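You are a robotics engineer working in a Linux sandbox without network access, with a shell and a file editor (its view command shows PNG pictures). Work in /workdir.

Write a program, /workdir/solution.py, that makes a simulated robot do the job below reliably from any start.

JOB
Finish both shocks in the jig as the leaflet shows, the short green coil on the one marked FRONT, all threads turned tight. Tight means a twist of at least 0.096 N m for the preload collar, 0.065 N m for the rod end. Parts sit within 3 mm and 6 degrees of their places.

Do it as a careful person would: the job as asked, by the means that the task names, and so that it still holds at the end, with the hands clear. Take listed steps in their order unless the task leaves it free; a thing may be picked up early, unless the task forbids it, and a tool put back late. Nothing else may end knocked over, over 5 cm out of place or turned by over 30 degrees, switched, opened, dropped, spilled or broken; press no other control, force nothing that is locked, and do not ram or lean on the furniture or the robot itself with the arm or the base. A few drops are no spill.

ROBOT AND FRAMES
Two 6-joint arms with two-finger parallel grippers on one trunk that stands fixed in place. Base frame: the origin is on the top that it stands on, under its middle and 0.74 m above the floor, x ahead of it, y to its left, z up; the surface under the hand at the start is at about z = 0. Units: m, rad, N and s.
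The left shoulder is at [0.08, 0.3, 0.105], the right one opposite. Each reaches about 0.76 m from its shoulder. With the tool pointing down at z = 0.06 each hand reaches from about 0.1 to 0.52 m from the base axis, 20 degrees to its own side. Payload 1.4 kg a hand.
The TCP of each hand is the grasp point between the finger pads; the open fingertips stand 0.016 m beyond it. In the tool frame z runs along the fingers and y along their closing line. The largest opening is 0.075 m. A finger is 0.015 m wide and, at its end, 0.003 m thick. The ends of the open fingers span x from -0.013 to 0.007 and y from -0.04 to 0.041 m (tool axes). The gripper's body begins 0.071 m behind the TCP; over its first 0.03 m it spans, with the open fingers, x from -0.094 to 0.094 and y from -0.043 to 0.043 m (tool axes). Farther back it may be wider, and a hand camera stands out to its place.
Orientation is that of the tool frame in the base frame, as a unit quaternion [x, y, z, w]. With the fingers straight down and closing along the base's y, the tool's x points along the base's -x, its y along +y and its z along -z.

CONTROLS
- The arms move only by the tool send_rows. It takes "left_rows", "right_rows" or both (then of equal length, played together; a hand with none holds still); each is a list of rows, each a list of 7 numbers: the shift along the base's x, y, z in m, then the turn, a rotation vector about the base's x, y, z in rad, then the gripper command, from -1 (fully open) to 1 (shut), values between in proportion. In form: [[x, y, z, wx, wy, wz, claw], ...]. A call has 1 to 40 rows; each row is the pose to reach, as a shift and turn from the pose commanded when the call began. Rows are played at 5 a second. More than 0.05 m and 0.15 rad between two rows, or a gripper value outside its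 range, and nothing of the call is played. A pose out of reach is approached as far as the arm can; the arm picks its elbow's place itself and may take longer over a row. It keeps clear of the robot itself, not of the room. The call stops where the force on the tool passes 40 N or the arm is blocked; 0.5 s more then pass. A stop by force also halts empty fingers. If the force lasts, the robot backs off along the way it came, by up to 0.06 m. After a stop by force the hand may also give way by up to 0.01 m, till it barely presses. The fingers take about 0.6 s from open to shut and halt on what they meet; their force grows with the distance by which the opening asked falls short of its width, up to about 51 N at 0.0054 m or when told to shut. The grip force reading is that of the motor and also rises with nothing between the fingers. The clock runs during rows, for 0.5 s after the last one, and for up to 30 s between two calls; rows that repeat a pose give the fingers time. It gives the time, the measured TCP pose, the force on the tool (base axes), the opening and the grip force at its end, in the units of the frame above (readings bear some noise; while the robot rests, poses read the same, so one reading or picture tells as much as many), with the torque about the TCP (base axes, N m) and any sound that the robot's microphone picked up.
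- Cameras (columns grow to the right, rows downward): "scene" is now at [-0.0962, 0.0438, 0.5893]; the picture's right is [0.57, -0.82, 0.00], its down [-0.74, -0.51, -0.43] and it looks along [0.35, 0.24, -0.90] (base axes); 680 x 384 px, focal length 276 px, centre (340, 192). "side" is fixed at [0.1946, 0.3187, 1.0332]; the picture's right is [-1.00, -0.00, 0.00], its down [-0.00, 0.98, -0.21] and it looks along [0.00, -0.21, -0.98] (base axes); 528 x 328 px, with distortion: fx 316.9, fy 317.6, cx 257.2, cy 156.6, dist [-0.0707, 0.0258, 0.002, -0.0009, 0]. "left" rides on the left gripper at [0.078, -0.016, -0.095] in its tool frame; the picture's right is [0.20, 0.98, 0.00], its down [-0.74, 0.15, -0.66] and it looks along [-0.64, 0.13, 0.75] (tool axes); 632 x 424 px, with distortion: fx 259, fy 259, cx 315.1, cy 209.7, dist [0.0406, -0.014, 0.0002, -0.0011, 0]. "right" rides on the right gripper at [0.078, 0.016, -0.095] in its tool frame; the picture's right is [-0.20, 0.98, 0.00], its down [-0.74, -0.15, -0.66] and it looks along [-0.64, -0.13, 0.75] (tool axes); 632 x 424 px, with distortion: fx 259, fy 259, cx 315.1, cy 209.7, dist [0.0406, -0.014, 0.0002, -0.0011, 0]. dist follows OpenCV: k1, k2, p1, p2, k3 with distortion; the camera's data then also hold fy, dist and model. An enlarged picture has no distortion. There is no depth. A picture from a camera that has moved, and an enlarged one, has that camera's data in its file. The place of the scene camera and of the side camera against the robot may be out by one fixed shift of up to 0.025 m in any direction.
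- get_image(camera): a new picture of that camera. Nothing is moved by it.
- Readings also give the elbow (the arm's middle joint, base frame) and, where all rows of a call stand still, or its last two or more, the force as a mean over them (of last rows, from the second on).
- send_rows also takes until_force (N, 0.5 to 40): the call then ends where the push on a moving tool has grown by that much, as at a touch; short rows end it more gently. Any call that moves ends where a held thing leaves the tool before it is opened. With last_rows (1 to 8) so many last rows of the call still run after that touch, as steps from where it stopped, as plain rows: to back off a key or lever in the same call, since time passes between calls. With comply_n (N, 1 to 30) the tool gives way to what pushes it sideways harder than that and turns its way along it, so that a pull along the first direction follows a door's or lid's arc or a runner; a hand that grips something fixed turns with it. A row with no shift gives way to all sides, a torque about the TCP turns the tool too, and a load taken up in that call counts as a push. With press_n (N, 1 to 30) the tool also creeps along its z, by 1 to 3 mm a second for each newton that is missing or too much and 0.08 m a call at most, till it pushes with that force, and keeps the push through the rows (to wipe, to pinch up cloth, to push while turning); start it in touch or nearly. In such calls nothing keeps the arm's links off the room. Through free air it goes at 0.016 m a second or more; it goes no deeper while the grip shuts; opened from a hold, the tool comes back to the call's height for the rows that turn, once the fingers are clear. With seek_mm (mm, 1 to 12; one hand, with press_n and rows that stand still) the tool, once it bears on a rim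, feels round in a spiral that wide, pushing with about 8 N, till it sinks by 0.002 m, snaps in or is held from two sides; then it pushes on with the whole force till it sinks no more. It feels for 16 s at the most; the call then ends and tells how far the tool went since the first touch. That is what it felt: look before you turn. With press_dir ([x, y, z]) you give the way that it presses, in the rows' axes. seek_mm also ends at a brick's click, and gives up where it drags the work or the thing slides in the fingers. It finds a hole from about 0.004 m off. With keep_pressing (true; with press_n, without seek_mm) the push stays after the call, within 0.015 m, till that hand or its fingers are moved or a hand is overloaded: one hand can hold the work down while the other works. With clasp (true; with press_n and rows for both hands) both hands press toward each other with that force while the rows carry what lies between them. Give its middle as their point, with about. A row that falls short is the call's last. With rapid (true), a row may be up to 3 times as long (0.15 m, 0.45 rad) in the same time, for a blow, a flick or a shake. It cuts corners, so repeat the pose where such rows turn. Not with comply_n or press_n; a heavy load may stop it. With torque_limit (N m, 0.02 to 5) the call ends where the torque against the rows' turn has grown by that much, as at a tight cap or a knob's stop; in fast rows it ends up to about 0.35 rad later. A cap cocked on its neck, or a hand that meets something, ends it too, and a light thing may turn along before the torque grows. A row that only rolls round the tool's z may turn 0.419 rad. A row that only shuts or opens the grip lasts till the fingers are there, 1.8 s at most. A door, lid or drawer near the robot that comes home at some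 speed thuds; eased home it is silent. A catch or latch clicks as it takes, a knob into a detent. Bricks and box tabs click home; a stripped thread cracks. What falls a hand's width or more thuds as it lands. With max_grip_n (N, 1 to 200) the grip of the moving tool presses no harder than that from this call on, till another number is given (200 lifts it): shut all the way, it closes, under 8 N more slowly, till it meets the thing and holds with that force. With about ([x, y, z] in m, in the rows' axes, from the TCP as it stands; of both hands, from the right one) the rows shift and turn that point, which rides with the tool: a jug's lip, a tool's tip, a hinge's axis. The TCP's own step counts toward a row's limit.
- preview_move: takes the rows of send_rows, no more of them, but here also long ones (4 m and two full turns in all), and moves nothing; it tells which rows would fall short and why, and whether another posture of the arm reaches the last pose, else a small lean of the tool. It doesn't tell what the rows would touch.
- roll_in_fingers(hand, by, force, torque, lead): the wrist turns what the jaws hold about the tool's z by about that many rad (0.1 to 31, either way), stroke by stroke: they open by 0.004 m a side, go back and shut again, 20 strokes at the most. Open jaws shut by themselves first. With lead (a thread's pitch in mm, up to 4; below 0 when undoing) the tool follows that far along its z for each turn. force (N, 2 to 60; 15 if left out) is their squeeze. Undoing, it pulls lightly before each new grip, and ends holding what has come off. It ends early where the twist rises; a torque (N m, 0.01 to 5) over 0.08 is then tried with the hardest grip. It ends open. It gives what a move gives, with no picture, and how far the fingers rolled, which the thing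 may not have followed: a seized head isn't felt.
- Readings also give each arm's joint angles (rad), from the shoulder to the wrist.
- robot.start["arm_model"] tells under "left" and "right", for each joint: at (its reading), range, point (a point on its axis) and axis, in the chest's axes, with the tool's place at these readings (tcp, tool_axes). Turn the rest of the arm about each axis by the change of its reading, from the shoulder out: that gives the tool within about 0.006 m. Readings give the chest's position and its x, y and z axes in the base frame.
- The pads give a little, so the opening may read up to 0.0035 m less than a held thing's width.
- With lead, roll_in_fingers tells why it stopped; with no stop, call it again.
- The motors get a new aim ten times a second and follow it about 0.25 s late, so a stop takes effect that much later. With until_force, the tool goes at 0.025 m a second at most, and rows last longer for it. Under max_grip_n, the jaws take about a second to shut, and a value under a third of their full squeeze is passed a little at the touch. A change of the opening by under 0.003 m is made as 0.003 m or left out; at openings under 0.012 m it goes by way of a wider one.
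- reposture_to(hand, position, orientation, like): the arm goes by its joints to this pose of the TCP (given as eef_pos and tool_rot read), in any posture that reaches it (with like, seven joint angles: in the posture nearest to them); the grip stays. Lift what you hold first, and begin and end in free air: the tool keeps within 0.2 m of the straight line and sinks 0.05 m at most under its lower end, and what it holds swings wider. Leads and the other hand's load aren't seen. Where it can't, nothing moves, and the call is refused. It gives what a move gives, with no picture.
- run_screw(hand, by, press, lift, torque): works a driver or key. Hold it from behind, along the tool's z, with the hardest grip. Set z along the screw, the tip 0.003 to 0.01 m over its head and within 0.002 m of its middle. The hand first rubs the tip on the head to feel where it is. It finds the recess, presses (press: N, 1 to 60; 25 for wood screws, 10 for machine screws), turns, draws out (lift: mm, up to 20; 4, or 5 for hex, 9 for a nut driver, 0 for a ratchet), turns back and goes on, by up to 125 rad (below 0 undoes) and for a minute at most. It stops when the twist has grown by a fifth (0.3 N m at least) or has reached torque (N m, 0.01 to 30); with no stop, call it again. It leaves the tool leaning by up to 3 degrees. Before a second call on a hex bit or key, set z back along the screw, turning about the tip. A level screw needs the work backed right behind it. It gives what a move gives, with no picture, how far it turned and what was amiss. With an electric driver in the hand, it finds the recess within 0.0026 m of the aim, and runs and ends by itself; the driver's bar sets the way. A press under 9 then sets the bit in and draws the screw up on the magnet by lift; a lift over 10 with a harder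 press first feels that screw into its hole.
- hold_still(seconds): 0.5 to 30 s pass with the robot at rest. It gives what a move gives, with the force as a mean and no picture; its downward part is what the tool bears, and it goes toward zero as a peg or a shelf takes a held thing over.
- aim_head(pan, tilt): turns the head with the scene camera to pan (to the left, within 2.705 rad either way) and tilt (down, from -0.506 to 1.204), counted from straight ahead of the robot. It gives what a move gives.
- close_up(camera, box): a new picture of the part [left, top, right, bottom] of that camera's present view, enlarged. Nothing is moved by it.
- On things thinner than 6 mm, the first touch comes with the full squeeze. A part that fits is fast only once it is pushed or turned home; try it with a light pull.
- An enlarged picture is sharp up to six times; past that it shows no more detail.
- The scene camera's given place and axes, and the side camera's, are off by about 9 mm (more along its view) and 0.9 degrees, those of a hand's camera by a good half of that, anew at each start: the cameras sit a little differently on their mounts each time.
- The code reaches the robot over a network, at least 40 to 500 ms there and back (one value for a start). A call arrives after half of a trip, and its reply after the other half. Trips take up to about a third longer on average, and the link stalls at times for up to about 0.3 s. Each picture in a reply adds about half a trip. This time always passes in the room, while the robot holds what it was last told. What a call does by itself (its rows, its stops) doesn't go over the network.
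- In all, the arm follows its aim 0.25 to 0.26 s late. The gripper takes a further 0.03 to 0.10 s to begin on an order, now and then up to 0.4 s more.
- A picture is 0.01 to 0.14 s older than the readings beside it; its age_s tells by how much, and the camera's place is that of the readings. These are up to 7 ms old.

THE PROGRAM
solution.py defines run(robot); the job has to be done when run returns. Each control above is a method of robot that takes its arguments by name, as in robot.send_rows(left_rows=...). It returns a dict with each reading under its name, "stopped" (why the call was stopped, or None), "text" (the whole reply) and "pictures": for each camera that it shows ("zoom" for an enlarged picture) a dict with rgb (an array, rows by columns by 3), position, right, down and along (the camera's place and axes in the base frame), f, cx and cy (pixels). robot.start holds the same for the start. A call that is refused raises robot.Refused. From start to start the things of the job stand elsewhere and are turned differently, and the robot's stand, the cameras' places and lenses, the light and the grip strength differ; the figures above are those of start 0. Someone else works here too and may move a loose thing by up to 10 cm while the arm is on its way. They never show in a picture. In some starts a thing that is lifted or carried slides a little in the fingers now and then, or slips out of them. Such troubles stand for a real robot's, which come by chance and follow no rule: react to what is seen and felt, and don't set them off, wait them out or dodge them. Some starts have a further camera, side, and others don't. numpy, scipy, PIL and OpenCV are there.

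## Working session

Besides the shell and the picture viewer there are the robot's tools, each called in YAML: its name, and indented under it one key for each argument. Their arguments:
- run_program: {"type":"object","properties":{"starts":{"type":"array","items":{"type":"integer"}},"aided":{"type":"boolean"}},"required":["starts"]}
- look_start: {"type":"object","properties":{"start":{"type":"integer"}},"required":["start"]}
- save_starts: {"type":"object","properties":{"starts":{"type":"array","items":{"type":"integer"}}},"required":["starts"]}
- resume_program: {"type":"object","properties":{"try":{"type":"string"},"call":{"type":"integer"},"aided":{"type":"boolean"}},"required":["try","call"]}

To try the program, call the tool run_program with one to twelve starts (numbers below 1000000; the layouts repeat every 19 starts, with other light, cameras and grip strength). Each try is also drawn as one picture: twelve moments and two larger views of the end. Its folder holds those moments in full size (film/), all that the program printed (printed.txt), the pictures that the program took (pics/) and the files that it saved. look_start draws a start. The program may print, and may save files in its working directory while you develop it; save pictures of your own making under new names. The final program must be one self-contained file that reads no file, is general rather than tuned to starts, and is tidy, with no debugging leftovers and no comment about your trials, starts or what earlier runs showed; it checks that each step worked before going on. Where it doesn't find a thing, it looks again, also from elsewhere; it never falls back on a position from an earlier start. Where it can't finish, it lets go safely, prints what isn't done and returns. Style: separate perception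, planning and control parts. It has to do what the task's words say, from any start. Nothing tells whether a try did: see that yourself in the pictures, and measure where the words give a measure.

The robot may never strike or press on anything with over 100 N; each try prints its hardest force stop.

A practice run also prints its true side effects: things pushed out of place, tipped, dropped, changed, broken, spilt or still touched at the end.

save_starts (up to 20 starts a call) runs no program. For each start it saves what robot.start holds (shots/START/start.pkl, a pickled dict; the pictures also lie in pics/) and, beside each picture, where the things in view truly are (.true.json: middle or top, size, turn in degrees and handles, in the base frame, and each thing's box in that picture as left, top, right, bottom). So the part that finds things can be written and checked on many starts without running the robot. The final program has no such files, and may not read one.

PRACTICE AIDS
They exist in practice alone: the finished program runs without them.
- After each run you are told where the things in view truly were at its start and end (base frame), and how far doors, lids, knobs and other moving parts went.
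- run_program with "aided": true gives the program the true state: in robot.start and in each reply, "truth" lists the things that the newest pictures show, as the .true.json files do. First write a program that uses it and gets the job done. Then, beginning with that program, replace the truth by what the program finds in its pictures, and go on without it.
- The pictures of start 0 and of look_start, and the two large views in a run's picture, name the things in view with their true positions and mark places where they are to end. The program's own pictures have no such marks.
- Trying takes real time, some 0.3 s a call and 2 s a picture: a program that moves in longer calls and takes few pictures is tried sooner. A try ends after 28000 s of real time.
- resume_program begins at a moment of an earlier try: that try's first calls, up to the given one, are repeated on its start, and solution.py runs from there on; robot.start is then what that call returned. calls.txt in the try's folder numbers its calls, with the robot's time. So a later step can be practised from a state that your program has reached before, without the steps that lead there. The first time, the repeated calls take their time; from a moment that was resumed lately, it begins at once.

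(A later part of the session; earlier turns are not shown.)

```bash
cd /workdir && cat src/e_survey.py src/f_plan.py
```

```text
# =============================================================================
# Perception: finding the jig, the parts and whatever stands in the way
# =============================================================================

MAP_CORNER, MAP_SIZE = np.array([-0.06, -0.62, 0]), (720, 1240)  # a map of the table has one cell per mm
AROUND = spun(np.arange(16) * np.pi / 8)[:, :3, 0]


def disc(radius):
    return cv2.getStructuringElement(cv2.MORPH_ELLIPSE, (2 * int(radius) + 1,) * 2)


def hulls(shape):
    """For each solid of the shape, points that span its convex hull."""
    return [transform(pose, solid.corners if isinstance(solid, Block) else
                      np.vstack([radius * AROUND + height * Z for radius, height in solid.outline if radius > 0]))
            for solid, pose in shape]


def covered(view, bodies, border):
    """The pixels within border of the hand or of the bodies, each of which is the convex hull of its points."""
    mask = np.zeros(view.raw.shape[:2], np.uint8)
    for points in [*hulls(view.hidden), *bodies]:
        points = points[(points - view.eye) @ view.pose[:3, 2] > 0.01]
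        if len(points) > 2:
            cv2.fillConvexPoly(mask, cv2.convexHull(view.project(points).round().astype(np.int32)), 1)
    return cv2.dilate(mask, disc(border)) > 0


def to_map(view, image, height):
    """An image of the view laid onto a level; it is 0 where the view doesn't look down on that."""
    lens = np.array([[view.focal, 0, view.centre[0]], [0, view.focal, view.centre[1]], [0, 0, 1]])
    homography = lens @ view.pose[:3, :3].T @ np.c_[MM * Y, MM * X, MAP_CORNER + height * Z - view.eye]
    return cv2.warpPerspective(np.float32(image * view.downward), homography, MAP_SIZE[::-1],
                               flags=cv2.INTER_LINEAR | cv2.WARP_INVERSE_MAP)


def patches(view, material, height, wiry=False):
    """Convex outlines, on a level, of the patches of a material."""
    if material == WHITE:
        inside = to_map(view, 1, height) > 0.99
        value = np.uint8(np.clip(130 * to_map(view, view.rgb[..., :2].mean(2), height), 0, 255))
        found = cv2.blur(value, (3, 3)) > 1.07 * cv2.medianBlur(np.where(inside, value, 130).astype(np.uint8), 51)
        found = cv2.morphologyEx(np.uint8(found & (value > 90)), cv2.MORPH_OPEN, disc(3))
    else:
        found = to_map(view, likeness(material, cv2.GaussianBlur(view.rgb, (0, 0), 0.7)), height)
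        found = cv2.blur(found, (3, 3)) > 0.12 if wiry else found > 0.4
    found = cv2.morphologyEx(np.uint8(found), cv2.MORPH_CLOSE, disc(8 if wiry else 2))
    for contour in cv2.findContours(found, cv2.RETR_LIST, cv2.CHAIN_APPROX_SIMPLE)[0]:
        if cv2.contourArea(contour, oriented=True) < -40:
            cells = cv2.convexHull(contour)[:, 0, ::-1]
            yield MAP_CORNER + np.c_[MM * cells, np.full(len(cells), height)]


def middle_of(outline):
    return 2 * (outline @ AROUND.T).max(-2) @ AROUND / len(AROUND) + outline[..., 0, :] * Z


def find_jig(view):
    """The best fit of the jig to any two blue patches that lie as far apart as the shocks' caps."""
    level, fits = 29 * MM, [NO_FIT]
    caps = [middle_of(outline) for outline in patches(view, BLUE, level) if np.ptp(outline, axis=0).max() < 0.05]
    for front, rear in itertools.permutations(caps, 2):
        scale = 2 * FRONT.frame[1, 3] / norm(front - rear)
        place = view.eye + scale * ((front + rear) / 2 - view.eye) - level * Z
        if 0.78 < scale < 1.28 and norm(place) < 0.5:
            pose = make_pose(place, (np.arctan2(*(front - rear)[1::-1]) - np.pi / 2) * Z)
            reach = int(np.clip(10 * MM * view.focal / norm(place - view.eye), 8, 30))
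            fits.append(fit_shape([view], JIG, pose, belief(0.02, 0.08), (), (reach, reach, reach // 2, 6, 4, 3, 3)))
    return best_fit(fits)


@functools.cache
def ways_to_rest(kind):
    """Poses in which a part may stand, lean or lie on the table, with its middle over the origin."""
    tilts, step = ((98,), 20) if kind is ROD_END else ((54, 66, 78, 90), 10) if kind in COILS else ((22, 90, 180), 40)
    headings = spun(np.arange(0, 360, step) * DEG)
    poses = [ORIGIN] + [heading @ make_pose(turn=tilt * DEG * X) for tilt in tilts
                        for heading in headings[:1 if tilt == 180 else None]]
    poses = np.array(poses) @ make_pose(-kind.height / 2 * Z)
    return np.array([moved(pose, -lowest_point(kind, pose) * Z) for pose in poses])


def guess_rod_ends(view):
    """For each brass ring with black round it, the poses of a lying rod end that has it in its eye."""
    level, face = 9 * MM, EYE_HEIGHT * Z + 4.5 * MM * Y
    black, colour = likeness(BLACK, view.rgb), np.ptp(view.rgb, axis=2)
    brass = to_map(view, likeness(BRASS, view.rgb) * colour, level)
    brass = cv2.GaussianBlur(brass, (0, 0), 2)
    surround = cv2.dilate(to_map(view, colour, level), disc(5) & ~np.pad(disc(4), 1))
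    for cell in np.argwhere((brass == cv2.dilate(brass, disc(3))) & (brass > np.maximum(0.7 * surround, 0.03))):
        ring = MAP_CORNER + np.r_[MM * cell, level]
        if np.median(sample(black, view.project(ring + 5.5 * MM * AROUND)[None])) > 0.5:
            yield [moved(pose, ring - transform(pose, face)) for pose in ways_to_rest(ROD_END)[1:]]


def guess_by_outline(view, kind):
    """For each patch with about the outline of this kind of part, the poses that explain it best."""
    level, rests = 5 * MM, ways_to_rest(kind)
    corners = np.vstack(hulls(kind.shape))
    for outline in patches(view, kind.material, level, kind in COILS):
        poses, target = rests.copy(), middle_of(outline)
        for _ in range(4):
            rays = corners @ poses[:, :3, :3].transpose(0, 2, 1) + poses[:, None, :3, 3] - view.eye
            stretch = (level - view.eye[2]) / np.minimum(rays[..., 2:], -0.01)
            shadows = view.eye + stretch * rays
            poses[:, :3, 3] += (target - middle_of(shadows)) / stretch.mean(1)
        misfit = np.abs((shadows @ AROUND.T).max(1) - (outline @ AROUND.T).max(0)).mean(1) / stretch.mean((1, 2))
        misfit[0] -= 0.5 * MM
        if misfit.min() < 2 * MM + 0.06 * kind.height:
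            starts = []
            while len(starts) < 3:
                starts.append(poses[misfit.argmin()])
                alike = poses[:, :3, 2] @ starts[-1][:3, 2]
                misfit[(np.abs(alike) if kind in COILS else alike) > 0.95] = np.inf
            yield starts


def guess_parts(view, kind, screens):
    """Likely poses for each thing that may be a part of this kind, and that isn't on one of the screens."""
    for starts in guess_rod_ends(view) if kind is ROD_END else guess_by_outline(view, kind):
        sight = transform(starts[0], kind.height / 2 * Z) + 3 * MM * Z - view.eye
        line = view.eye + np.linspace(0, 1, 100)[:, None] * sight
        if not cast(view.hidden, view.eye, unit(sight)[None])[1][0] and all(
                screen.distance(line).min() > -3 * MM for screen in screens):
            yield starts


def recognise(view, kind, screens, others):
    """Fits of the parts of a kind that rest on the table in this enlarged view."""
    for starts in guess_parts(view, kind, screens):
        fit = fit_part(view, kind, starts, np.array([8, 8, 5]) * MM, 0.25, others)
        if fit.support > 0.6 and fit.count > 30 and -18 * MM < lowest_point(kind, fit.pose) < 25 * MM:
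            yield fit


def stereo_points(views):
    """Points that at least three views show alike, and for each how far off it may be."""
    sift, features, found = cv2.SIFT_create(contrastThreshold=0.02), [], [np.zeros((0, 4))]
    for view in views:
        grey = np.clip(130 * view.rgb.mean(2), 0, 255).astype(np.uint8)
        spots, looks = sift.detectAndCompute(grey, 1 - covered(view, (), 10).astype(np.uint8))
        if len(spots) > 10:
            features.append((view.eye, view.rays([spot.pt for spot in spots]), unit(np.sqrt(looks))))
    for eye, rays, looks in features if len(features) > 2 else ():
        ranges = []
        for other_eye, other_rays, other_looks in features:
            base = other_eye - eye
            unlike = 1 - looks @ other_looks.T * (np.abs(unit(np.cross(base, rays)) @ other_rays.T) < 0.02)
            best, second = np.partition(unlike, 1, axis=1)[:, :2].T
            partners = other_rays[unlike.argmin(1)]
            normals = np.cross(rays, partners)
            sine = np.linalg.norm(normals, axis=1) + 1e-9
            distance = (np.cross(base, partners) * normals).sum(1) / sine ** 2
            matched = (best < 0.12) & (best < 0.7 * second) & (sine > 0.1) & (distance > 0.1)
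            ranges.append(np.where(matched, [distance, 2 * MM + 1.2 * MM / sine], np.nan))
        distances, doubts = np.moveaxis(ranges, 0, -1)
        agreed = (np.abs(distances[..., None] - distances[:, None]) < np.hypot(doubts[..., None], doubts[:, None]))
        doubts[agreed.sum(2) < 2] = np.inf
        surest = np.arange(len(rays)), doubts.argmin(1)
        found.append(np.c_[eye + rays * distances[surest][:, None], doubts[surest]][doubts[surest] < 1])
    found = np.vstack(found)
    return found[:, :3], found[:, 3]


def find_sheets(views, jig):
    """The printed sheets that stand on the table, each as its pose (z out of its face, y up it) and half sizes."""
    points, doubts = stereo_points(views)
    left = (points[:, 2] > 0.01) & (points[:, 2] < 0.4) & (np.linalg.norm(points, axis=1) < 1)
    left &= (np.abs(transform(inverse(jig), points)) > (0.04, 0.09, 0.16)).any(1)
    random, sheets = np.random.default_rng(0), []

    def members(origin, normal):
        near = np.flatnonzero(left & (np.abs((points - origin) @ normal) < doubts))
        along = points[near] @ unit(np.cross(Z, normal))
        return max(np.split(near[np.argsort(along)], np.flatnonzero(np.diff(np.sort(along)) > 0.06) + 1), key=len)

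    while left.sum() > 20:
        triples = points[random.choice(len(points), (500, 3), p=left / doubts / (left / doubts).sum())]
        normals = unit(np.cross(triples[:, 1] - triples[:, 0], triples[:, 2] - triples[:, 0]))
        steep = (np.abs(normals[:, 2]) < 0.7) & normals.any(1)
        inside = max(map(members, triples[steep, 0], normals[steep]), key=lambda i: (1 / doubts[i]).sum(), default=[])
        for _ in range(4):
            if len(inside) < 15:
                return sheets
            origin = np.average(points[inside], 0, doubts[inside] ** -2)
            normal = np.linalg.svd((points[inside] - origin) / doubts[inside, None], full_matrices=False)[2][2]
            normal *= -np.sign(normal @ origin)
            inside = members(origin, normal)
        along = unit(np.cross(Z, normal))
        pose = make_pose(origin, np.c_[along, np.cross(normal, along), normal])
        local = transform(inverse(pose), points)
        low, high = np.sort(local[inside, :2], axis=0)[[2, -3]]
        large = (high - low).min() > 0.08
        low, high = np.array([low[0] - 0.03, -origin[2] / pose[2, 1]]), high + 0.03
        left[inside] = False
        if large:
            left &= (local[:, 0] < low[0]) | (local[:, 0] > high[0]) | (np.abs(local[:, 2]) > 0.08)
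            sheets.append((pose @ make_pose((*(low + high) / 2, 0)), (high - low) / 2))
    return sheets


def find_clutter(views, masks):
    """Maps of the boards and of the other things that the views show outside the masks, each with a height."""
    wood = [likeness(WOOD, view.rgb) > 0.4 for view in views]
    other = [(likeness(METAL, 0.5 * view.rgb) < 0.7) & ~wooden for view, wooden in zip(views, wood)]

    def agreed(images, height, share):
        votes = sum(to_map(view, (image - share) * ~mask, height) for view, image, mask in zip(views, images, masks))
        return cv2.morphologyEx(np.uint8(votes > 1.5 * (1 - share)), cv2.MORPH_OPEN, disc(5))

    boards = cv2.dilate(cv2.morphologyEx(agreed(wood, 7 * MM, 0.45), cv2.MORPH_CLOSE, disc(4)), disc(1))
    pegs = np.zeros_like(boards)
    for contour in cv2.findContours(boards, cv2.RETR_EXTERNAL, cv2.CHAIN_APPROX_SIMPLE)[0]:
        corners = cv2.boxPoints(cv2.minAreaRect(contour))
        sides = np.array(sorted(corners[1:3] - corners[:2], key=norm))
        if np.abs(np.linalg.norm(sides, axis=1) - BOARD_SIZE).max() < 12:
            cv2.fillConvexPoly(boards, cv2.convexHull(contour), 1)
            for place in corners.mean(0) + PEG_PLACES @ unit(sides):
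                cv2.circle(pegs, place.round().astype(int), PEG_RADIUS, 1, -1)
        else:
            pegs |= cv2.erode(cv2.fillPoly(0 * pegs, [contour], 1), disc(10))
    layers, cells = [(boards, 8 * MM), (pegs, 19 * MM)], np.ones(MAP_SIZE, np.uint8)
    for bottom, top in itertools.pairwise(np.array([12, 30, 55, 80, 110, 140]) * MM):
        cells = agreed(other, bottom, 0.7) & cv2.dilate(cells, disc(10))
        layers.append((cells, top))
    return [(cells > 0, height) for cells, height in layers if cells.any()]

# =============================================================================
# Planning: clearance and free paths
# =============================================================================


class Setback(Exception):
    """A step did not work out; it may be tried again."""


class Failure(Exception):
    """The job can't be finished."""


class Obstacle:
    """A box, or with two half sizes a cylinder about its z axis. Its doubt is how far off it may be."""

    def __init__(self, pose, half, owner=None, doubt=0.0):
        self.pose, self.half, self.owner, self.doubt = pose, np.array(half, float), owner, doubt

    def distance(self, points):
        local = np.abs((points - self.pose[:3, 3]) @ self.pose[:3, :3])
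        if len(self.half) == 2:
            local = np.stack([np.hypot(local[..., 0], local[..., 1]), local[..., 2]], -1)
        beyond = local - self.half
        return np.sqrt((np.maximum(beyond, 0) ** 2).sum(-1)) + np.minimum(beyond.max(-1), 0) - self.doubt

    def points(self):
        """Points that fill it."""
        local = np.array(list(itertools.product(np.linspace(-1, 1, 5), repeat=3)))
        if len(self.half) == 2:
            local[:, :2] = unit(local[:, :2])
        return transform(self.pose, local * self.half[[0, -2, -1]])


class Clutter(Obstacle):
    """Whatever stands on the marked cells of the table's map, up to a height."""

    def __init__(self, cells, height):
        low, high = MAP_CORNER[:2] + MM * np.percentile(np.argwhere(cells), (0, 100), axis=0)
        super().__init__(make_pose((*(low + high) / 2, 0)), (*(high - low) / 2, height))
        self.aside = np.uint8(cv2.distanceTransform(np.uint8(~cells), cv2.DIST_L2, 5).clip(0, 255))

    def distance(self, points):
        cells = np.clip(((points - MAP_CORNER)[..., :2] / MM).round().astype(int), 0, np.subtract(MAP_SIZE, 1))
        return np.hypot(MM * self.aside[cells[..., 0], cells[..., 1]], np.maximum(points[..., 2] - self.half[2], 0))


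def upright(frame, half, bottom, top, owner=None, doubt=0.0):
    """An obstacle along the z axis of frame; half is a radius, or the half sizes in x and y."""
    return Obstacle(frame @ make_pose((0, 0, (bottom + top) / 2)), np.r_[half, (top - bottom) / 2], owner, doubt)


def beam(start, end, radius):
    return upright(make_pose(start, swing(Z + 1e-6 * X, end - start)), radius, -radius, norm(end - start) + radius)


def pedestal(kinematics):
    """The room round an arm's foot that the robot keeps its hands out of."""
    foot = make_pose(kinematics.base * (1, 1, 0))
    return [upright(foot, 0.066, 0, 0.12), upright(moved(foot, -0.02 * X), (0.05, 0.114), 0, 0.056)]


def limbs(kinematics, q):
    """An arm as obstacles, from its foot to its hand."""
    tool, joints, _ = kinematics.links(q)
    links = [beam(joints[i + 1], joints[i + 2], radius) for i, radius in enumerate(LINK_RADII)]
    return [*pedestal(kinematics), *links, upright(tool, (0.11, 0.05), -0.19, FINGERTIP)]


def finger_balls():
    """Balls (x, y, z, radius) that fill one finger, with y counted from its pad."""
    balls = []
    for z, back in ((14.5, -6), (11, -9), (7, -13), (2, -17), (-4, -23), (-11, -29), (-20, -37), (-31, -47),
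                    (-44, -66), (-58, -102)):
        inner, outer = (np.interp(-z, -FINGER_SECTIONS[:, 0], FINGER_SECTIONS[:, k]) for k in (3, 4))
        radius = (outer - inner) / 2
        for x in np.linspace(back + radius, 7 - radius, min(6, int((7 - back) / radius / 1.5))):
            balls.append((x, inner + radius, z, radius))
    return MM * np.array(balls)


FINGER_BALLS = finger_balls()
BODY_BALLS = MM * np.array(
    [(x, y, -82, 13) for x in (-82, -58, -33, -9) for y in (-32, -16, 0, 16, 32)]
    + [(-44, 0, z, 34) for z in (-110, -135, -160)] + [(-82, 0, -104, 19)]
    + [(x, 0, -127, 14) for x in (0, 20, 40, 60)] + [(93, y, -117, 20) for y in (-16, 16)])
LINK_RADII = (0.05, 0.06, 0.045)


def hand_balls(gap):
    finger = FINGER_BALLS + (0, gap / 2, 0, 0)
    return np.vstack([finger, finger * (1, -1, 1, 1), BODY_BALLS])


def part_balls(kind, pose):
    """Balls along the wall of a part that has this pose."""
    radius = 4 * MM
    angles = np.arange(8) * np.pi / 4
    centres = [((kind.radius - radius) * np.cos(a), (kind.radius - radius) * np.sin(a), z) for a in angles
               for z in np.linspace(radius, kind.height - radius, 1 + int(kind.height / (13 * MM)))]
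    return np.c_[transform(pose, centres), np.full(len(centres), radius)]


class Space:
    """The room that one arm has among the obstacles, with its hand made of the given balls."""

    def __init__(self, kinematics, obstacles, balls, floor):
        self.kinematics, self.obstacles, self.balls = kinematics, obstacles, balls
        self.barred_to_hand = [*pedestal(kinematics), upright(ORIGIN, 2, -2, floor)]

    def body(self, q):
        """The balls of the hand and then of the links, as centres for a stack of joint angles and radii."""
        tool, joints, axes = self.kinematics.links(q)
        hand = self.balls[:, :3] @ tool[:, :3, :3].transpose(0, 2, 1) + tool[:, None, :3, 3]
        links = [np.linspace(joints[:, i + 1], joints[:, i + 2], 5, axis=1)[:, 1:] for i in range(3)]
        motor = joints[:, 4:5] - 0.065 * axes[:, 4:5]
        return np.concatenate([hand, *links, motor], axis=1), np.r_[self.balls[:, 3], np.repeat(LINK_RADII, 4), 0.042]

    def clearance(self, q):
        """The least distance to anything, up to 5 cm, for each of a stack of joint angles."""
        points, radii = self.body(q)
        hand, links = np.split(points, [len(self.balls)], axis=1)
        upper_arm = np.linalg.norm(hand[:, -len(BODY_BALLS):, None] - links[:, None, :4], axis=-1).min(-1) - 0.035
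        above_table = points[..., 2] - radii
        above_table[:, :len(self.balls)] *= np.where(self.balls[:, 2] > 0, 5, 1)  # fingertips may come close
        least = np.min([above_table.min(1),
                        *((each.distance(hand) - self.balls[:, 3]).min(1) for each in self.barred_to_hand),
                        (upper_arm - BODY_BALLS[:, 3]).min(1), np.full(len(q), 0.05)], axis=0)
        for obstacle in self.obstacles:
            extent = np.abs(obstacle.pose[:3, :3]) @ obstacle.half[[0, -2, -1]] + obstacle.doubt
            reach = extent + (radii + np.maximum(least, 0)[:, None])[..., None]
            rows, columns = np.nonzero((np.abs(points - obstacle.pose[:3, 3]) < reach).all(-1))
            np.minimum.at(least, rows, obstacle.distance(points[rows, columns]) - radii[columns])
        return least

    def is_free(self, corners, allowed):
        path = np.vstack([np.linspace(a, b, 2 + int(np.abs(b - a).max() / 0.03)) for a, b in zip(corners, corners[1:])])
        return all((self.clearance(part) >= allowed(part)).all() for part in (path[::5], path))

    def route(self, start, goal, wanted=22 * MM):
        """The corners of a free path in joint space; near its ends it may be as tight as they are."""
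        at_ends = self.clearance(np.array([start, goal])) - 2 * MM

        def allowed(path):
            away = np.abs(path[:, None] - (start, goal)).max(-1)
            return np.minimum((at_ends + 0.04 * away).min(1), wanted)

        if self.is_free([start, goal], allowed):
            return [goal]
        random = np.random.default_rng(0)
        for scatter in (0.1, 0.3, 0.6):
            routes = []
            for _ in range(60):
                shares = [(0, 1), (0,), (1,), (0.5,), (0, 0.5, 1)][random.integers(5)]
                lift = random.uniform(0, 0.25 + scatter, 3) * (-0.5, -0.8, 0.5)
                corners = [start + share * (goal - start) + np.r_[0, lift, 0, 0]
                           + random.normal(0, scatter * (1 if share == 0.5 else 0.3), 6) for share in shares]
                corners = np.clip(corners, self.kinematics.lower + 0.1, self.kinematics.upper - 0.1)
                if self.kinematics.margin(corners).min() > 0:
                    routes.append(np.array([start, *corners, goal]))
            for corners in sorted(routes, key=lambda c: np.linalg.norm(np.diff(c, axis=0), axis=1).sum()):
                if self.is_free(corners, allowed):
                    return list(corners[1:])
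            wanted *= 0.7
        raise Setback("no free path")
```

```bash
cd /workdir && cat src/g_task.py
```

```text
# =============================================================================
# Planning: what is known of the scene, and the choice of grips and places
# =============================================================================

HOVER = 35 * MM
SIGHT = 0.45
HEADINGS = np.arange(-180, 180, 10) * DEG
PARKED = np.array([0.15, -0.5, 1.65, 1.4, 0, 0])


class Part:
    """A loose part; while it is held, its pose is given in the tool's frame."""

    def __init__(self, kind, pose):
        self.kind, self.pose = kind, pose

    @property
    def centre(self):
        return transform(self.pose, self.kind.height / 2 * Z)

    @property
    def is_overturned(self):
        return self.kind in (COLLAR, CUP) and self.pose[2, 2] < 0.7


class Scene:
    """Where everything is believed to be."""

    def __init__(self, calibration):
        self.calibration = calibration
        self.parts, self.furniture, self.clutter = [], [], []
        self.limits = np.array([0.45, 0.5, 0.5])  # how far the arms may go ahead, to the left and to the right
        self.floor = 0.14  # the hands stay above this while the table is unknown
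        self.mounted = {shock: [] for shock in SHOCKS}

    @property
    def jig(self):
        return self.calibration.jig

    def missing(self):
        """The kinds of which more are needed than are known."""
        needed = [kind for shock in SHOCKS for kind in shock.seats if kind not in self.mounted[shock]]
        return [kind for kind in dict.fromkeys(needed) if needed.count(kind) > len(self.loose(kind))]

    def add(self, kind, pose):
        """Note a loose part; if it seems sunk into the table, that is the arm's error."""
        self.parts.append(Part(kind, moved(pose, max(0, -lowest_point(kind, pose)) * Z)))
        self.limits[1:] = np.maximum(self.limits[1:], 0.08 + self.parts[-1].centre[1] * np.array([1, -1]))

    def loose(self, kind):
        return [part for part in self.parts if part.kind is kind]

    def on_axis(self, shock, height):
        return self.jig @ shock.frame @ make_pose(height * Z)

    def mounted_shape(self, *kinds):
        """The mounted parts of these kinds, in the jig's frame."""
        return [solid for shock in SHOCKS for kind in self.mounted[shock] if kind in kinds
                for solid in placed(kind.shape, shock.frame @ make_pose(shock.seats[kind] * Z))]

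    def obstacles(self):
        walls = [Obstacle(make_pose((limit + 1) * way), (1, 1, 1)) for limit, way in zip(self.limits, (X, Y, -Y))]
        return self.bodies() + self.clutter + walls

    def bodies(self):
        """The things whose shapes are known."""
        parts = [upright(each.pose, each.kind.radius, 0, each.kind.height, each, 0.1 * each.kind.height)
                 for each in self.parts]
        return self.fixtures() + self.furniture + parts

    def screens(self):
        """What surely hides the table, and may bear something that looks like a part."""
        return self.fixtures() + [Obstacle(each.pose, each.half - (0.04, 0.01, 0)) for each in self.furniture]

    def is_new(self, kind, pose):
        return all(norm(Part(kind, pose).centre - each.centre) > 22 * MM for each in self.loose(kind))

    def fixtures(self):
        """The robot's mast, and the jig with all that is on it."""
        found = [upright(make_pose((-0.02, 0, 0)), 0.07, 0, 0.7)]
        if self.jig is not None:
            found += [upright(self.jig, (0.024, 0.072), 0, 0.024), upright(self.jig, (0.012, 0.09), 0, 0.006)]
            for shock in SHOCKS:
                frame = self.on_axis(shock, 0)
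                found += [upright(frame @ KNOB_FRAME, 0.009, 0.0315, 0.0385), upright(frame @ KNOB_FRAME, 0.002, 0, 0.032),
                          upright(frame, 0.01, 0, shock.body_top + 0.008, shock),
                          upright(frame, 0.002, 0, shock.tip, shock)]
                found += [upright(frame, kind.radius, 0, shock.seats[kind] + kind.height, shock)
                          for kind in self.mounted[shock]]
        return found


def grip_poses(frames, pitch, reach):
    """Tool poses that grip at the origin of each frame, across its z axis, with the tips reach below it."""
    axes = frames[:, :3, :3] @ hand_axes(0, pitch)
    sine, cosine = -unit(axes[:, 2, ::2]).T
    x = (1 + 5 * sine) * MM
    z = FINGERTIP - (reach - np.maximum((7 * MM - x) * sine, (-5 * MM - x) * sine)) / np.maximum(cosine, 0.6)
    poses = frames.copy()
    poses[:, :3, :3] = axes
    poses[:, :3, 3] -= axes[:, :, 0] * x[:, None] + axes[:, :, 2] * z[:, None]
    return poses


def grip_places(part):
    """Where the part can be gripped, as (its pose, frame, spins, pitches, width, merit); angles in degrees.

    Only a grip with the merit 0 is good enough to mount the part with.
    """
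    kind, pose = part.kind, part.pose
    around, from_above = np.arange(0, 360, 10), np.arange(-30, 51, 10)
    if kind is ROD_END:
        across, flat = np.r_[-140:-45:8, 52:145:8], np.pi / 2 * X * -np.sign(pose[2, 1])
        return [(pose, make_pose(EYE_HEIGHT * Z), (-90, 90), across, 14 * MM, 0),
                (pose, make_pose(6 * MM * Z), (-115, -90, -65, 65, 90, 115), across, 13 * MM, -0.3),
                (pose, make_pose(17 * MM * Z, flat), (-115, -65, 65, 115), from_above, 22 * MM, -0.6),
                (pose, make_pose(14 * MM * Z, flat), (0, 180), from_above, 28 * MM, -0.5)]
    if kind in COILS:
        return [(end, make_pose(height * Z), around, np.arange(-90, 91, 10), 26 * MM, 0)
                for end in (pose, end_for_end(kind, pose)) if end[2, 2] > -0.7
                for height in (kind.height / 2, kind.height - 17 * MM)]
    rim = make_pose((5.5 if kind is COLLAR else 6.3) * MM * Z)
    places = [(pose, rim, around, from_above, 2 * kind.radius, 0)]
    if part.is_overturned:
        places += [(pose, rim, around, (-90, -70, 70, 90), 2 * kind.radius, -0.1)]
        places += [(pose, rim @ make_pose(turn=np.pi * X), around, (pitch,), 2 * kind.radius, (pitch - 50) / 25)
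                   for pitch in (-20, 0, 20, 30, 40)]
    return places


def grips(part, skewed):
    """Ways to take the part from above, as (tool poses, the part's pose, opening, merit).

    Skewed grips are off centre, lean sideways and open less, to get at a part in a tight spot.
    """
    skews = [make_pose(shift * MM * X, lean * DEG * X) for shift in (-3, 0, 3) for lean in (-18, -9, 0, 9, 18)]
    skews = make_pose(12 * MM * Z) @ np.array(skews if skewed else [ORIGIN]) @ make_pose(-12 * MM * Z)
    reach = (3.2 if part.kind is ROD_END else 10 if part.kind in COILS else 4) * MM
    for pose, frame, spins, pitches, width, merit in grip_places(part):
        frames = pose @ frame @ spun(np.multiply(spins, DEG))
        for pitch in pitches:
            tools = np.vstack(grip_poses(frames, pitch * DEG, reach)[:, None] @ skews)
            tools = tools[(tools[:, 2, 2] < -0.55) & (np.abs(tools[:, 2, 1]) < 0.55)]
            if len(tools):
                yield tools, pose, width + (6 if skewed else 9) * MM, merit - skewed


def lift_over(part, tools):
    """How far the tool has to rise from a grip for the fingertips to be well above the part."""
    top = part.centre[2] + abs(part.pose[2, 2]) * part.kind.height / 2 + norm(part.pose[:2, 2]) * part.kind.radius
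    return max(HOVER, top + FINGERTIP + 10 * MM - np.min(tools[..., 2, 3]))


def square_hold(hold):
    """The held part's frame, spun about its own axis so that its y axis follows the closing line."""
    x = unit(np.cross(Y, hold[:3, 2]))
    return make_pose(hold[:3, 3], np.c_[x, np.cross(hold[:3, 2], x), hold[:3, 2]])


def release_height(kind, shock):
    return shock.tip - 75 * MM if kind is COLLAR else shock.seats[kind]


def resting_pose(kind, pose, share):
    """The part, turned by a share of the way from pose to how it would rest, on the table at the origin."""
    axis = pose[:3, 2]
    if abs(axis[2]) > 0.7:
        turn = swing(axis, np.sign(axis[2]) * Z)
    elif kind is ROD_END:
        turn = swing(np.sign(pose[2, 1]) * pose[:3, 1], Z + 0.14 * unit(axis * (1, 1, 0)))
    else:
        turn = swing(axis, axis * (1, 1, 0))
    rest = make_pose(turn=rotation(share * turn) @ pose[:3, :3]) @ make_pose(-kind.height / 2 * Z)
    return moved(rest, -lowest_point(kind, rest) * Z)


class Pick:
    """A planned grip on a part, and whether the part can be mounted without setting it down again."""

    def __init__(self, score, arm, part, pose, tool, opening, direct):
        self.score, self.arm, self.part, self.pose = score, arm, part, pose
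        self.tool, self.opening, self.direct = tool, opening, direct
        self.lift = lift_over(part, tool)


class Strokes:
    """A plan for turning a part: the grip, the heading to come in by and the headings of a stroke."""

    def __init__(self, arm, height, pitch, entry, headings):
        self.arm, self.height, self.pitch, self.entry, self.headings = arm, height, pitch, entry, headings
        self.sweep = headings[0] - headings[-1]


class Planner:
    """Chooses arms, grips and places by the room that they leave."""

    def __init__(self, scene, arms):
        self.scene, self.arms = scene, arms
        self.random = np.random.default_rng(0)
        self.mishaps = []

    @staticmethod
    def parked(arm):
        return PARKED * (np.sign(arm.kinematics.base[1]), 1, 1, 1, 1, 1)

    def other(self, arm):
        return self.arms[1 - self.arms.index(arm)]

    def space(self, arm, gap, held=None, ignore=None, other_parked=True):
        other = self.other(arm)
        obstacles = [each for each in self.scene.obstacles() if ignore is None or each.owner is not ignore]
        obstacles += limbs(other.kinematics, self.parked(other) if other_parked else other.joints)
        balls = hand_balls(gap) if held is None else np.vstack([part_balls(held.kind, held.pose), hand_balls(gap)])
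        return Space(arm.kinematics, obstacles, balls, self.scene.floor)

    def rate(self, arm, space, paths, slack=0.0):
        """Scores from 0 to 3 for tool poses stacked by path and station; negative where a path is barred."""
        joints = arm.kinematics.joints(paths)
        margin = arm.margin(joints).min(1)
        scores = np.full(len(paths), -9.0)
        usable = margin > 0.04
        if usable.any():
            room = space.clearance(joints[usable].reshape(-1, 6)).reshape(usable.sum(), -1).min(1) + slack
            scores[usable] = np.where(room < 0, room, 1.7 * ramp(room, 0, 6 * MM) + 0.3 * ramp(room, 0, 20 * MM)
                                      + np.sqrt(ramp(margin[usable], 0.04, 0.6)))
        for pose in self.mishaps:
            alike = (np.abs(paths - pose)[..., :3, :] < (0.3, 0.3, 0.3, 0.04)).all((2, 3)).any(1)
            scores[alike & (scores > 0)] *= 0.7
        return scores

    def openness(self, arm, target, eyes, ignore=None):
        """How well each of the eyes sees the target: 1 or more if freely, below 0 if something is in the way."""
        other, along = self.other(arm), np.geomspace(0.1, 1, 12)[:, None, None] * (eyes - target)
        bodies = self.scene.bodies() + limbs(other.kinematics, self.parked(other))
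        room = np.min([each.distance(target + along) for each in bodies if ignore is None or each.owner is not ignore], axis=0)
        return (room / np.minimum(0.4 * np.linalg.norm(along, axis=-1), 0.03)).min(0)

    def vantage(self, arm, target, earlier, ignore):
        """A score and joint angles for a close, steep and open view of the target, unlike the earlier angles."""
        q = self.random.uniform((-1.9, -0.9, 0.5, 0.3, -0.8, -1.7), (1.9, 1, 2.3, 1.75, 0.8, 1.7), (20000, 6))
        cameras = arm.kinematics.pose(q) @ arm.model.mount
        sights = cameras[:, :3, 3] - target
        right, down, ahead = -np.einsum("ni,nij->jn", sights, cameras[:, :3, :3])
        framed = (np.abs(right) < 0.35 * ahead) & (np.abs(down + 0.47 * ahead) < 0.12 * ahead) & (arm.margin(q) > 0.08)
        q, sights = q[framed], sights[framed]
        if not len(q):
            return -np.inf, None
        openness = self.openness(arm, target, target + sights, ignore)
        novelty = np.min([np.linalg.norm(q - each, axis=1) for each in earlier] + [np.full(len(q), 1.5)], axis=0)
        clearance = self.space(arm, MAX_GAP).clearance(q)
        scores = (3 * ramp(openness, -1, 1) + novelty + ramp(unit(sights)[:, 2], 0.4, 0.85) + 10 * clearance
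                  - 8 * np.abs(np.linalg.norm(sights, axis=1) - 0.25) - 0.07 * np.abs(q - arm.joints).sum(1))
        scores[(clearance < 0.028) | (openness < -0.5)] = -np.inf
        return scores.max(), q[scores.argmax()]

    def mounting(self, arm, kind, hold, shock):
        """The best score and heading for lowering a part that is held like this onto the shock."""
        heights = np.linspace(shock.tip + 14 * MM, release_height(kind, shock), 3)
        stations = np.array([self.scene.on_axis(shock, height) for height in heights])
        paths = stations @ spun(HEADINGS)[:, None] @ inverse(square_hold(hold))
        scores = self.rate(arm, self.space(arm, 2 * kind.radius + 12 * MM), paths)
        scores = np.where(scores < 0, scores, scores * (0.9 + 0.1 * np.cos(HEADINGS)))
        return scores.max(), HEADINGS[scores.argmax()]

    def pick(self, part, shock, slack=0.0):
        """The best way to take the part with the shock in mind, or None; slack is taken off the safety margins."""
        picks = self.picks(part, shock, {})
        if all(pick.score < 1.2 for pick in picks):
            picks += self.picks(part, shock, {}, skewed=True, slack=slack)
        return max(picks, key=lambda pick: pick.score, default=None)

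    def picks(self, part, shock, mountings, only_direct=False, skewed=False, slack=0.0):
        picks = []
        for (tools, pose, opening, merit), arm in itertools.product(grips(part, skewed), self.arms):
            hold = inverse(tools[0]) @ pose
            key = arm, merit, *np.round(hold[::2, 2], 2), round(hold[:3, 3] @ hold[:3, 2] / (6 * MM))
            if key not in mountings:
                fit_to_mount = merit == 0 and part.kind in shock.seats
                mountings[key] = self.mounting(arm, part.kind, hold, shock)[0] if fit_to_mount else 0
            direct = mountings[key] > 2
            if direct or not only_direct:
                paths = np.stack([make_pose(lift * Z) @ tools for lift in (0, lift_over(part, tools))], axis=1)
                scores = self.rate(arm, self.space(arm, opening, ignore=part), paths, slack)
                tools, scores = tools[scores > 0], scores[scores > 0] + merit + 0.5 * direct * mountings[key]
                if len(tools):
                    scores -= np.abs(tools[:, 2, 1]) + 0.9 * (np.arcsin(tools[:, 2, 0]) + 0.25) ** 2
                    eyes = (tools @ arm.model.mount)[:, :3, 3]
                    scores -= ramp(self.openness(arm, part.centre, eyes, part), 0.3, -0.3)
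                    scores -= ramp(np.abs(unit(eyes - part.centre) @ pose[:3, 2]), 0.87, 0.96) * (part.kind in COILS)
                    picks.append(Pick(scores.max(), arm, part, pose, tools[scores.argmax()], opening, direct))
        return picks

    def free_spots(self, room, from_jig):
        """Places on the table between the arms with at least that much room, the roomiest first."""
        grid = np.array(list(itertools.product(np.arange(0.09, 0.37, 0.015), np.arange(-0.39, 0.4, 0.015), [0.005])))
        obstacles = self.scene.obstacles() + [upright(make_pose(arm.kinematics.base), 0.11, -1, 1) for arm in self.arms]
        free = np.minimum(np.min([each.distance(grid) for each in obstacles], axis=0), room + 0.04)
        worth = np.where(free > room, 1 + free - 0.05 * np.linalg.norm(grid - 0.2 * X, axis=1), 0)
        worth[np.linalg.norm(grid - self.scene.jig[:3, 3], axis=1) < from_jig] = 0
        while worth.max() > 0:
            spot = grid[worth.argmax()]
            worth[np.linalg.norm(grid - spot, axis=1) < 0.05] = 0
            yield spot * (1, 1, 0)

    def relay(self, arm, shock):
        """The tool pose with which to set the held part down, to take it again for the shock."""
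        kind, mountings, best, best_score = arm.held.kind, {}, None, -1
        space = self.space(arm, arm.gap + 12 * MM)
        for least, share in itertools.product((1.5, 0), (1, 0.5, 0)):
            resting = resting_pose(kind, arm.pick.tool @ arm.held.pose, share)
            standing = abs(resting[2, 2]) > 0.7
            room = max(kind.radius, 0 if standing else kind.height / 2) + 18 * MM
            for spot in itertools.islice(self.free_spots(room, 0.2 if standing and kind in COILS else 0), 12):
                tools = make_pose(spot) @ spun(HEADINGS[::2]) @ resting @ inverse(arm.held.pose)
                scores = self.rate(arm, space, np.stack([make_pose(up * Z) @ tools for up in (3 * MM, HOVER)], axis=1))
                for i in np.argsort(-scores)[:min((scores > least).sum(), 1 if standing else len(tools))]:
                    picks = self.picks(Part(kind, tools[i] @ arm.held.pose), shock, mountings, only_direct=True)
                    score = scores[i] / 3 + max((pick.score for pick in picks), default=0)
                    if score > best_score:
                        best, best_score = tools[i], score
                if best_score > 5:
                    break
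            if best is not None:
                return best
        raise Setback(f"no room to set the {kind.name} down")

    def righting(self, arm):
        """The lowest tool pose over a free place from which the held ring lands right side up, or None."""
        space, grip = self.space(arm, arm.gap + 12 * MM), inverse(square_hold(arm.held.pose))
        spots = list(itertools.islice(self.free_spots(0.04, 0.1), 8))
        for height, tilt, spot in itertools.product(range(15, 130, 15), (0, -30, 30, -60, 60), spots):
            tools = make_pose(spot + height * MM * Z) @ spun(HEADINGS[::2]) @ make_pose(turn=tilt * DEG * Y) @ grip
            scores = self.rate(arm, space, tools[:, None])
            if scores.max() > 2.2:
                return tools[scores.argmax()]
        return None

    def turning_poses(self, shock, height, pitch, headings):
        return grip_poses(self.scene.on_axis(shock, height) @ spun(headings), pitch, 4 * MM)

    def way_in(self, shock, height, pitch, headings):
        """Tool poses, by heading and station, from above the shaft down to a grip at that height."""
        if height > shock.tip:
            stations = [(height + 22 * MM, max(pitch, 25 * DEG)), (height, pitch)]
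        else:
            stations = [(shock.tip + 15 * MM, 30 * DEG), (shock.tip - 30 * MM, 10 * DEG),
                        (shock.tip - 70 * MM, pitch), (height, pitch)]
        return np.stack([self.turning_poses(shock, *station, headings) for station in stations], axis=1)

    def strokes(self, kind, shock):
        """The plan with the longest strokes for screwing the part down; None if there is no room."""
        height = shock.seats[kind] + (6.5 * MM if kind is COLLAR else EYE_HEIGHT + 1 * MM)
        headings, plans = HEADINGS[::-1], []
        for arm, pitch in itertools.product(self.arms, np.multiply((-12, -10) if kind is COLLAR else (10, 20, 30), DEG)):
            space = self.space(arm, 40 * MM)
            free = self.rate(arm, space, self.turning_poses(shock, height, pitch, headings)[:, None]) > 1.8
            way_in = self.way_in(shock, height, pitch, headings)
            entry = self.rate(arm, space, way_in)
            for run in np.split(np.flatnonzero(free), np.flatnonzero(np.diff(np.flatnonzero(free)) > 1) + 1):
                if len(run) > 3 and entry[run].max() > 1:
                    plans.append(Strokes(arm, height, pitch, headings[run[entry[run].argmax()]], headings[run]))
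        return max(plans, key=lambda plan: plan.sweep, default=None)

    def blocker(self, shock, is_possible):
        """A pick of a loose part without which is_possible() holds, or None."""
        parts = self.scene.parts
        for part in sorted(parts, key=lambda each: -each.kind.height):
            self.scene.parts = [each for each in parts if each is not part]
            helps = is_possible()
            self.scene.parts = parts
            pick = self.pick(part, shock) if helps else None
            if pick:
                pick.direct = False
                return pick
        return None


class Coverage:
    """Places on the table, each weighted by how much it is still worth a look."""

    def __init__(self, centre, spread, screens):
        self.places = np.array(list(itertools.product(np.arange(0, 0.53, 0.025), np.arange(-0.5, 0.51, 0.025), [0.005])))
        self.weights = 1 / (1 + (np.linalg.norm((self.places - centre)[:, :2], axis=1) / spread) ** 4)
        for each in screens:
            self.weights *= each.distance(np.linspace(self.places, self.places + 0.3 * Z, 20)).min(0) > 0
        self.nearness = np.exp(-(np.linalg.norm(self.places[:, None] - self.places, axis=2) / 0.08) ** 2)

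    def next_target(self):
        """The place round which most is left to see; it counts for less from now on."""
        best = (self.nearness @ self.weights * self.weights ** 0.3).argmax()
        self.weights *= 1 - 0.6 * self.nearness[best]
        return self.places[best]

    def mark(self, view, mask):
        pixels = view.project(self.places)
        shown = view.contains(pixels, 15) & (sample(np.float32(mask), pixels[None])[0] < 0.5)
        self.weights *= 1 - 0.85 * shown * ramp(np.linalg.norm(self.places - view.eye, axis=1), SIGHT, SIGHT - 0.08)
```

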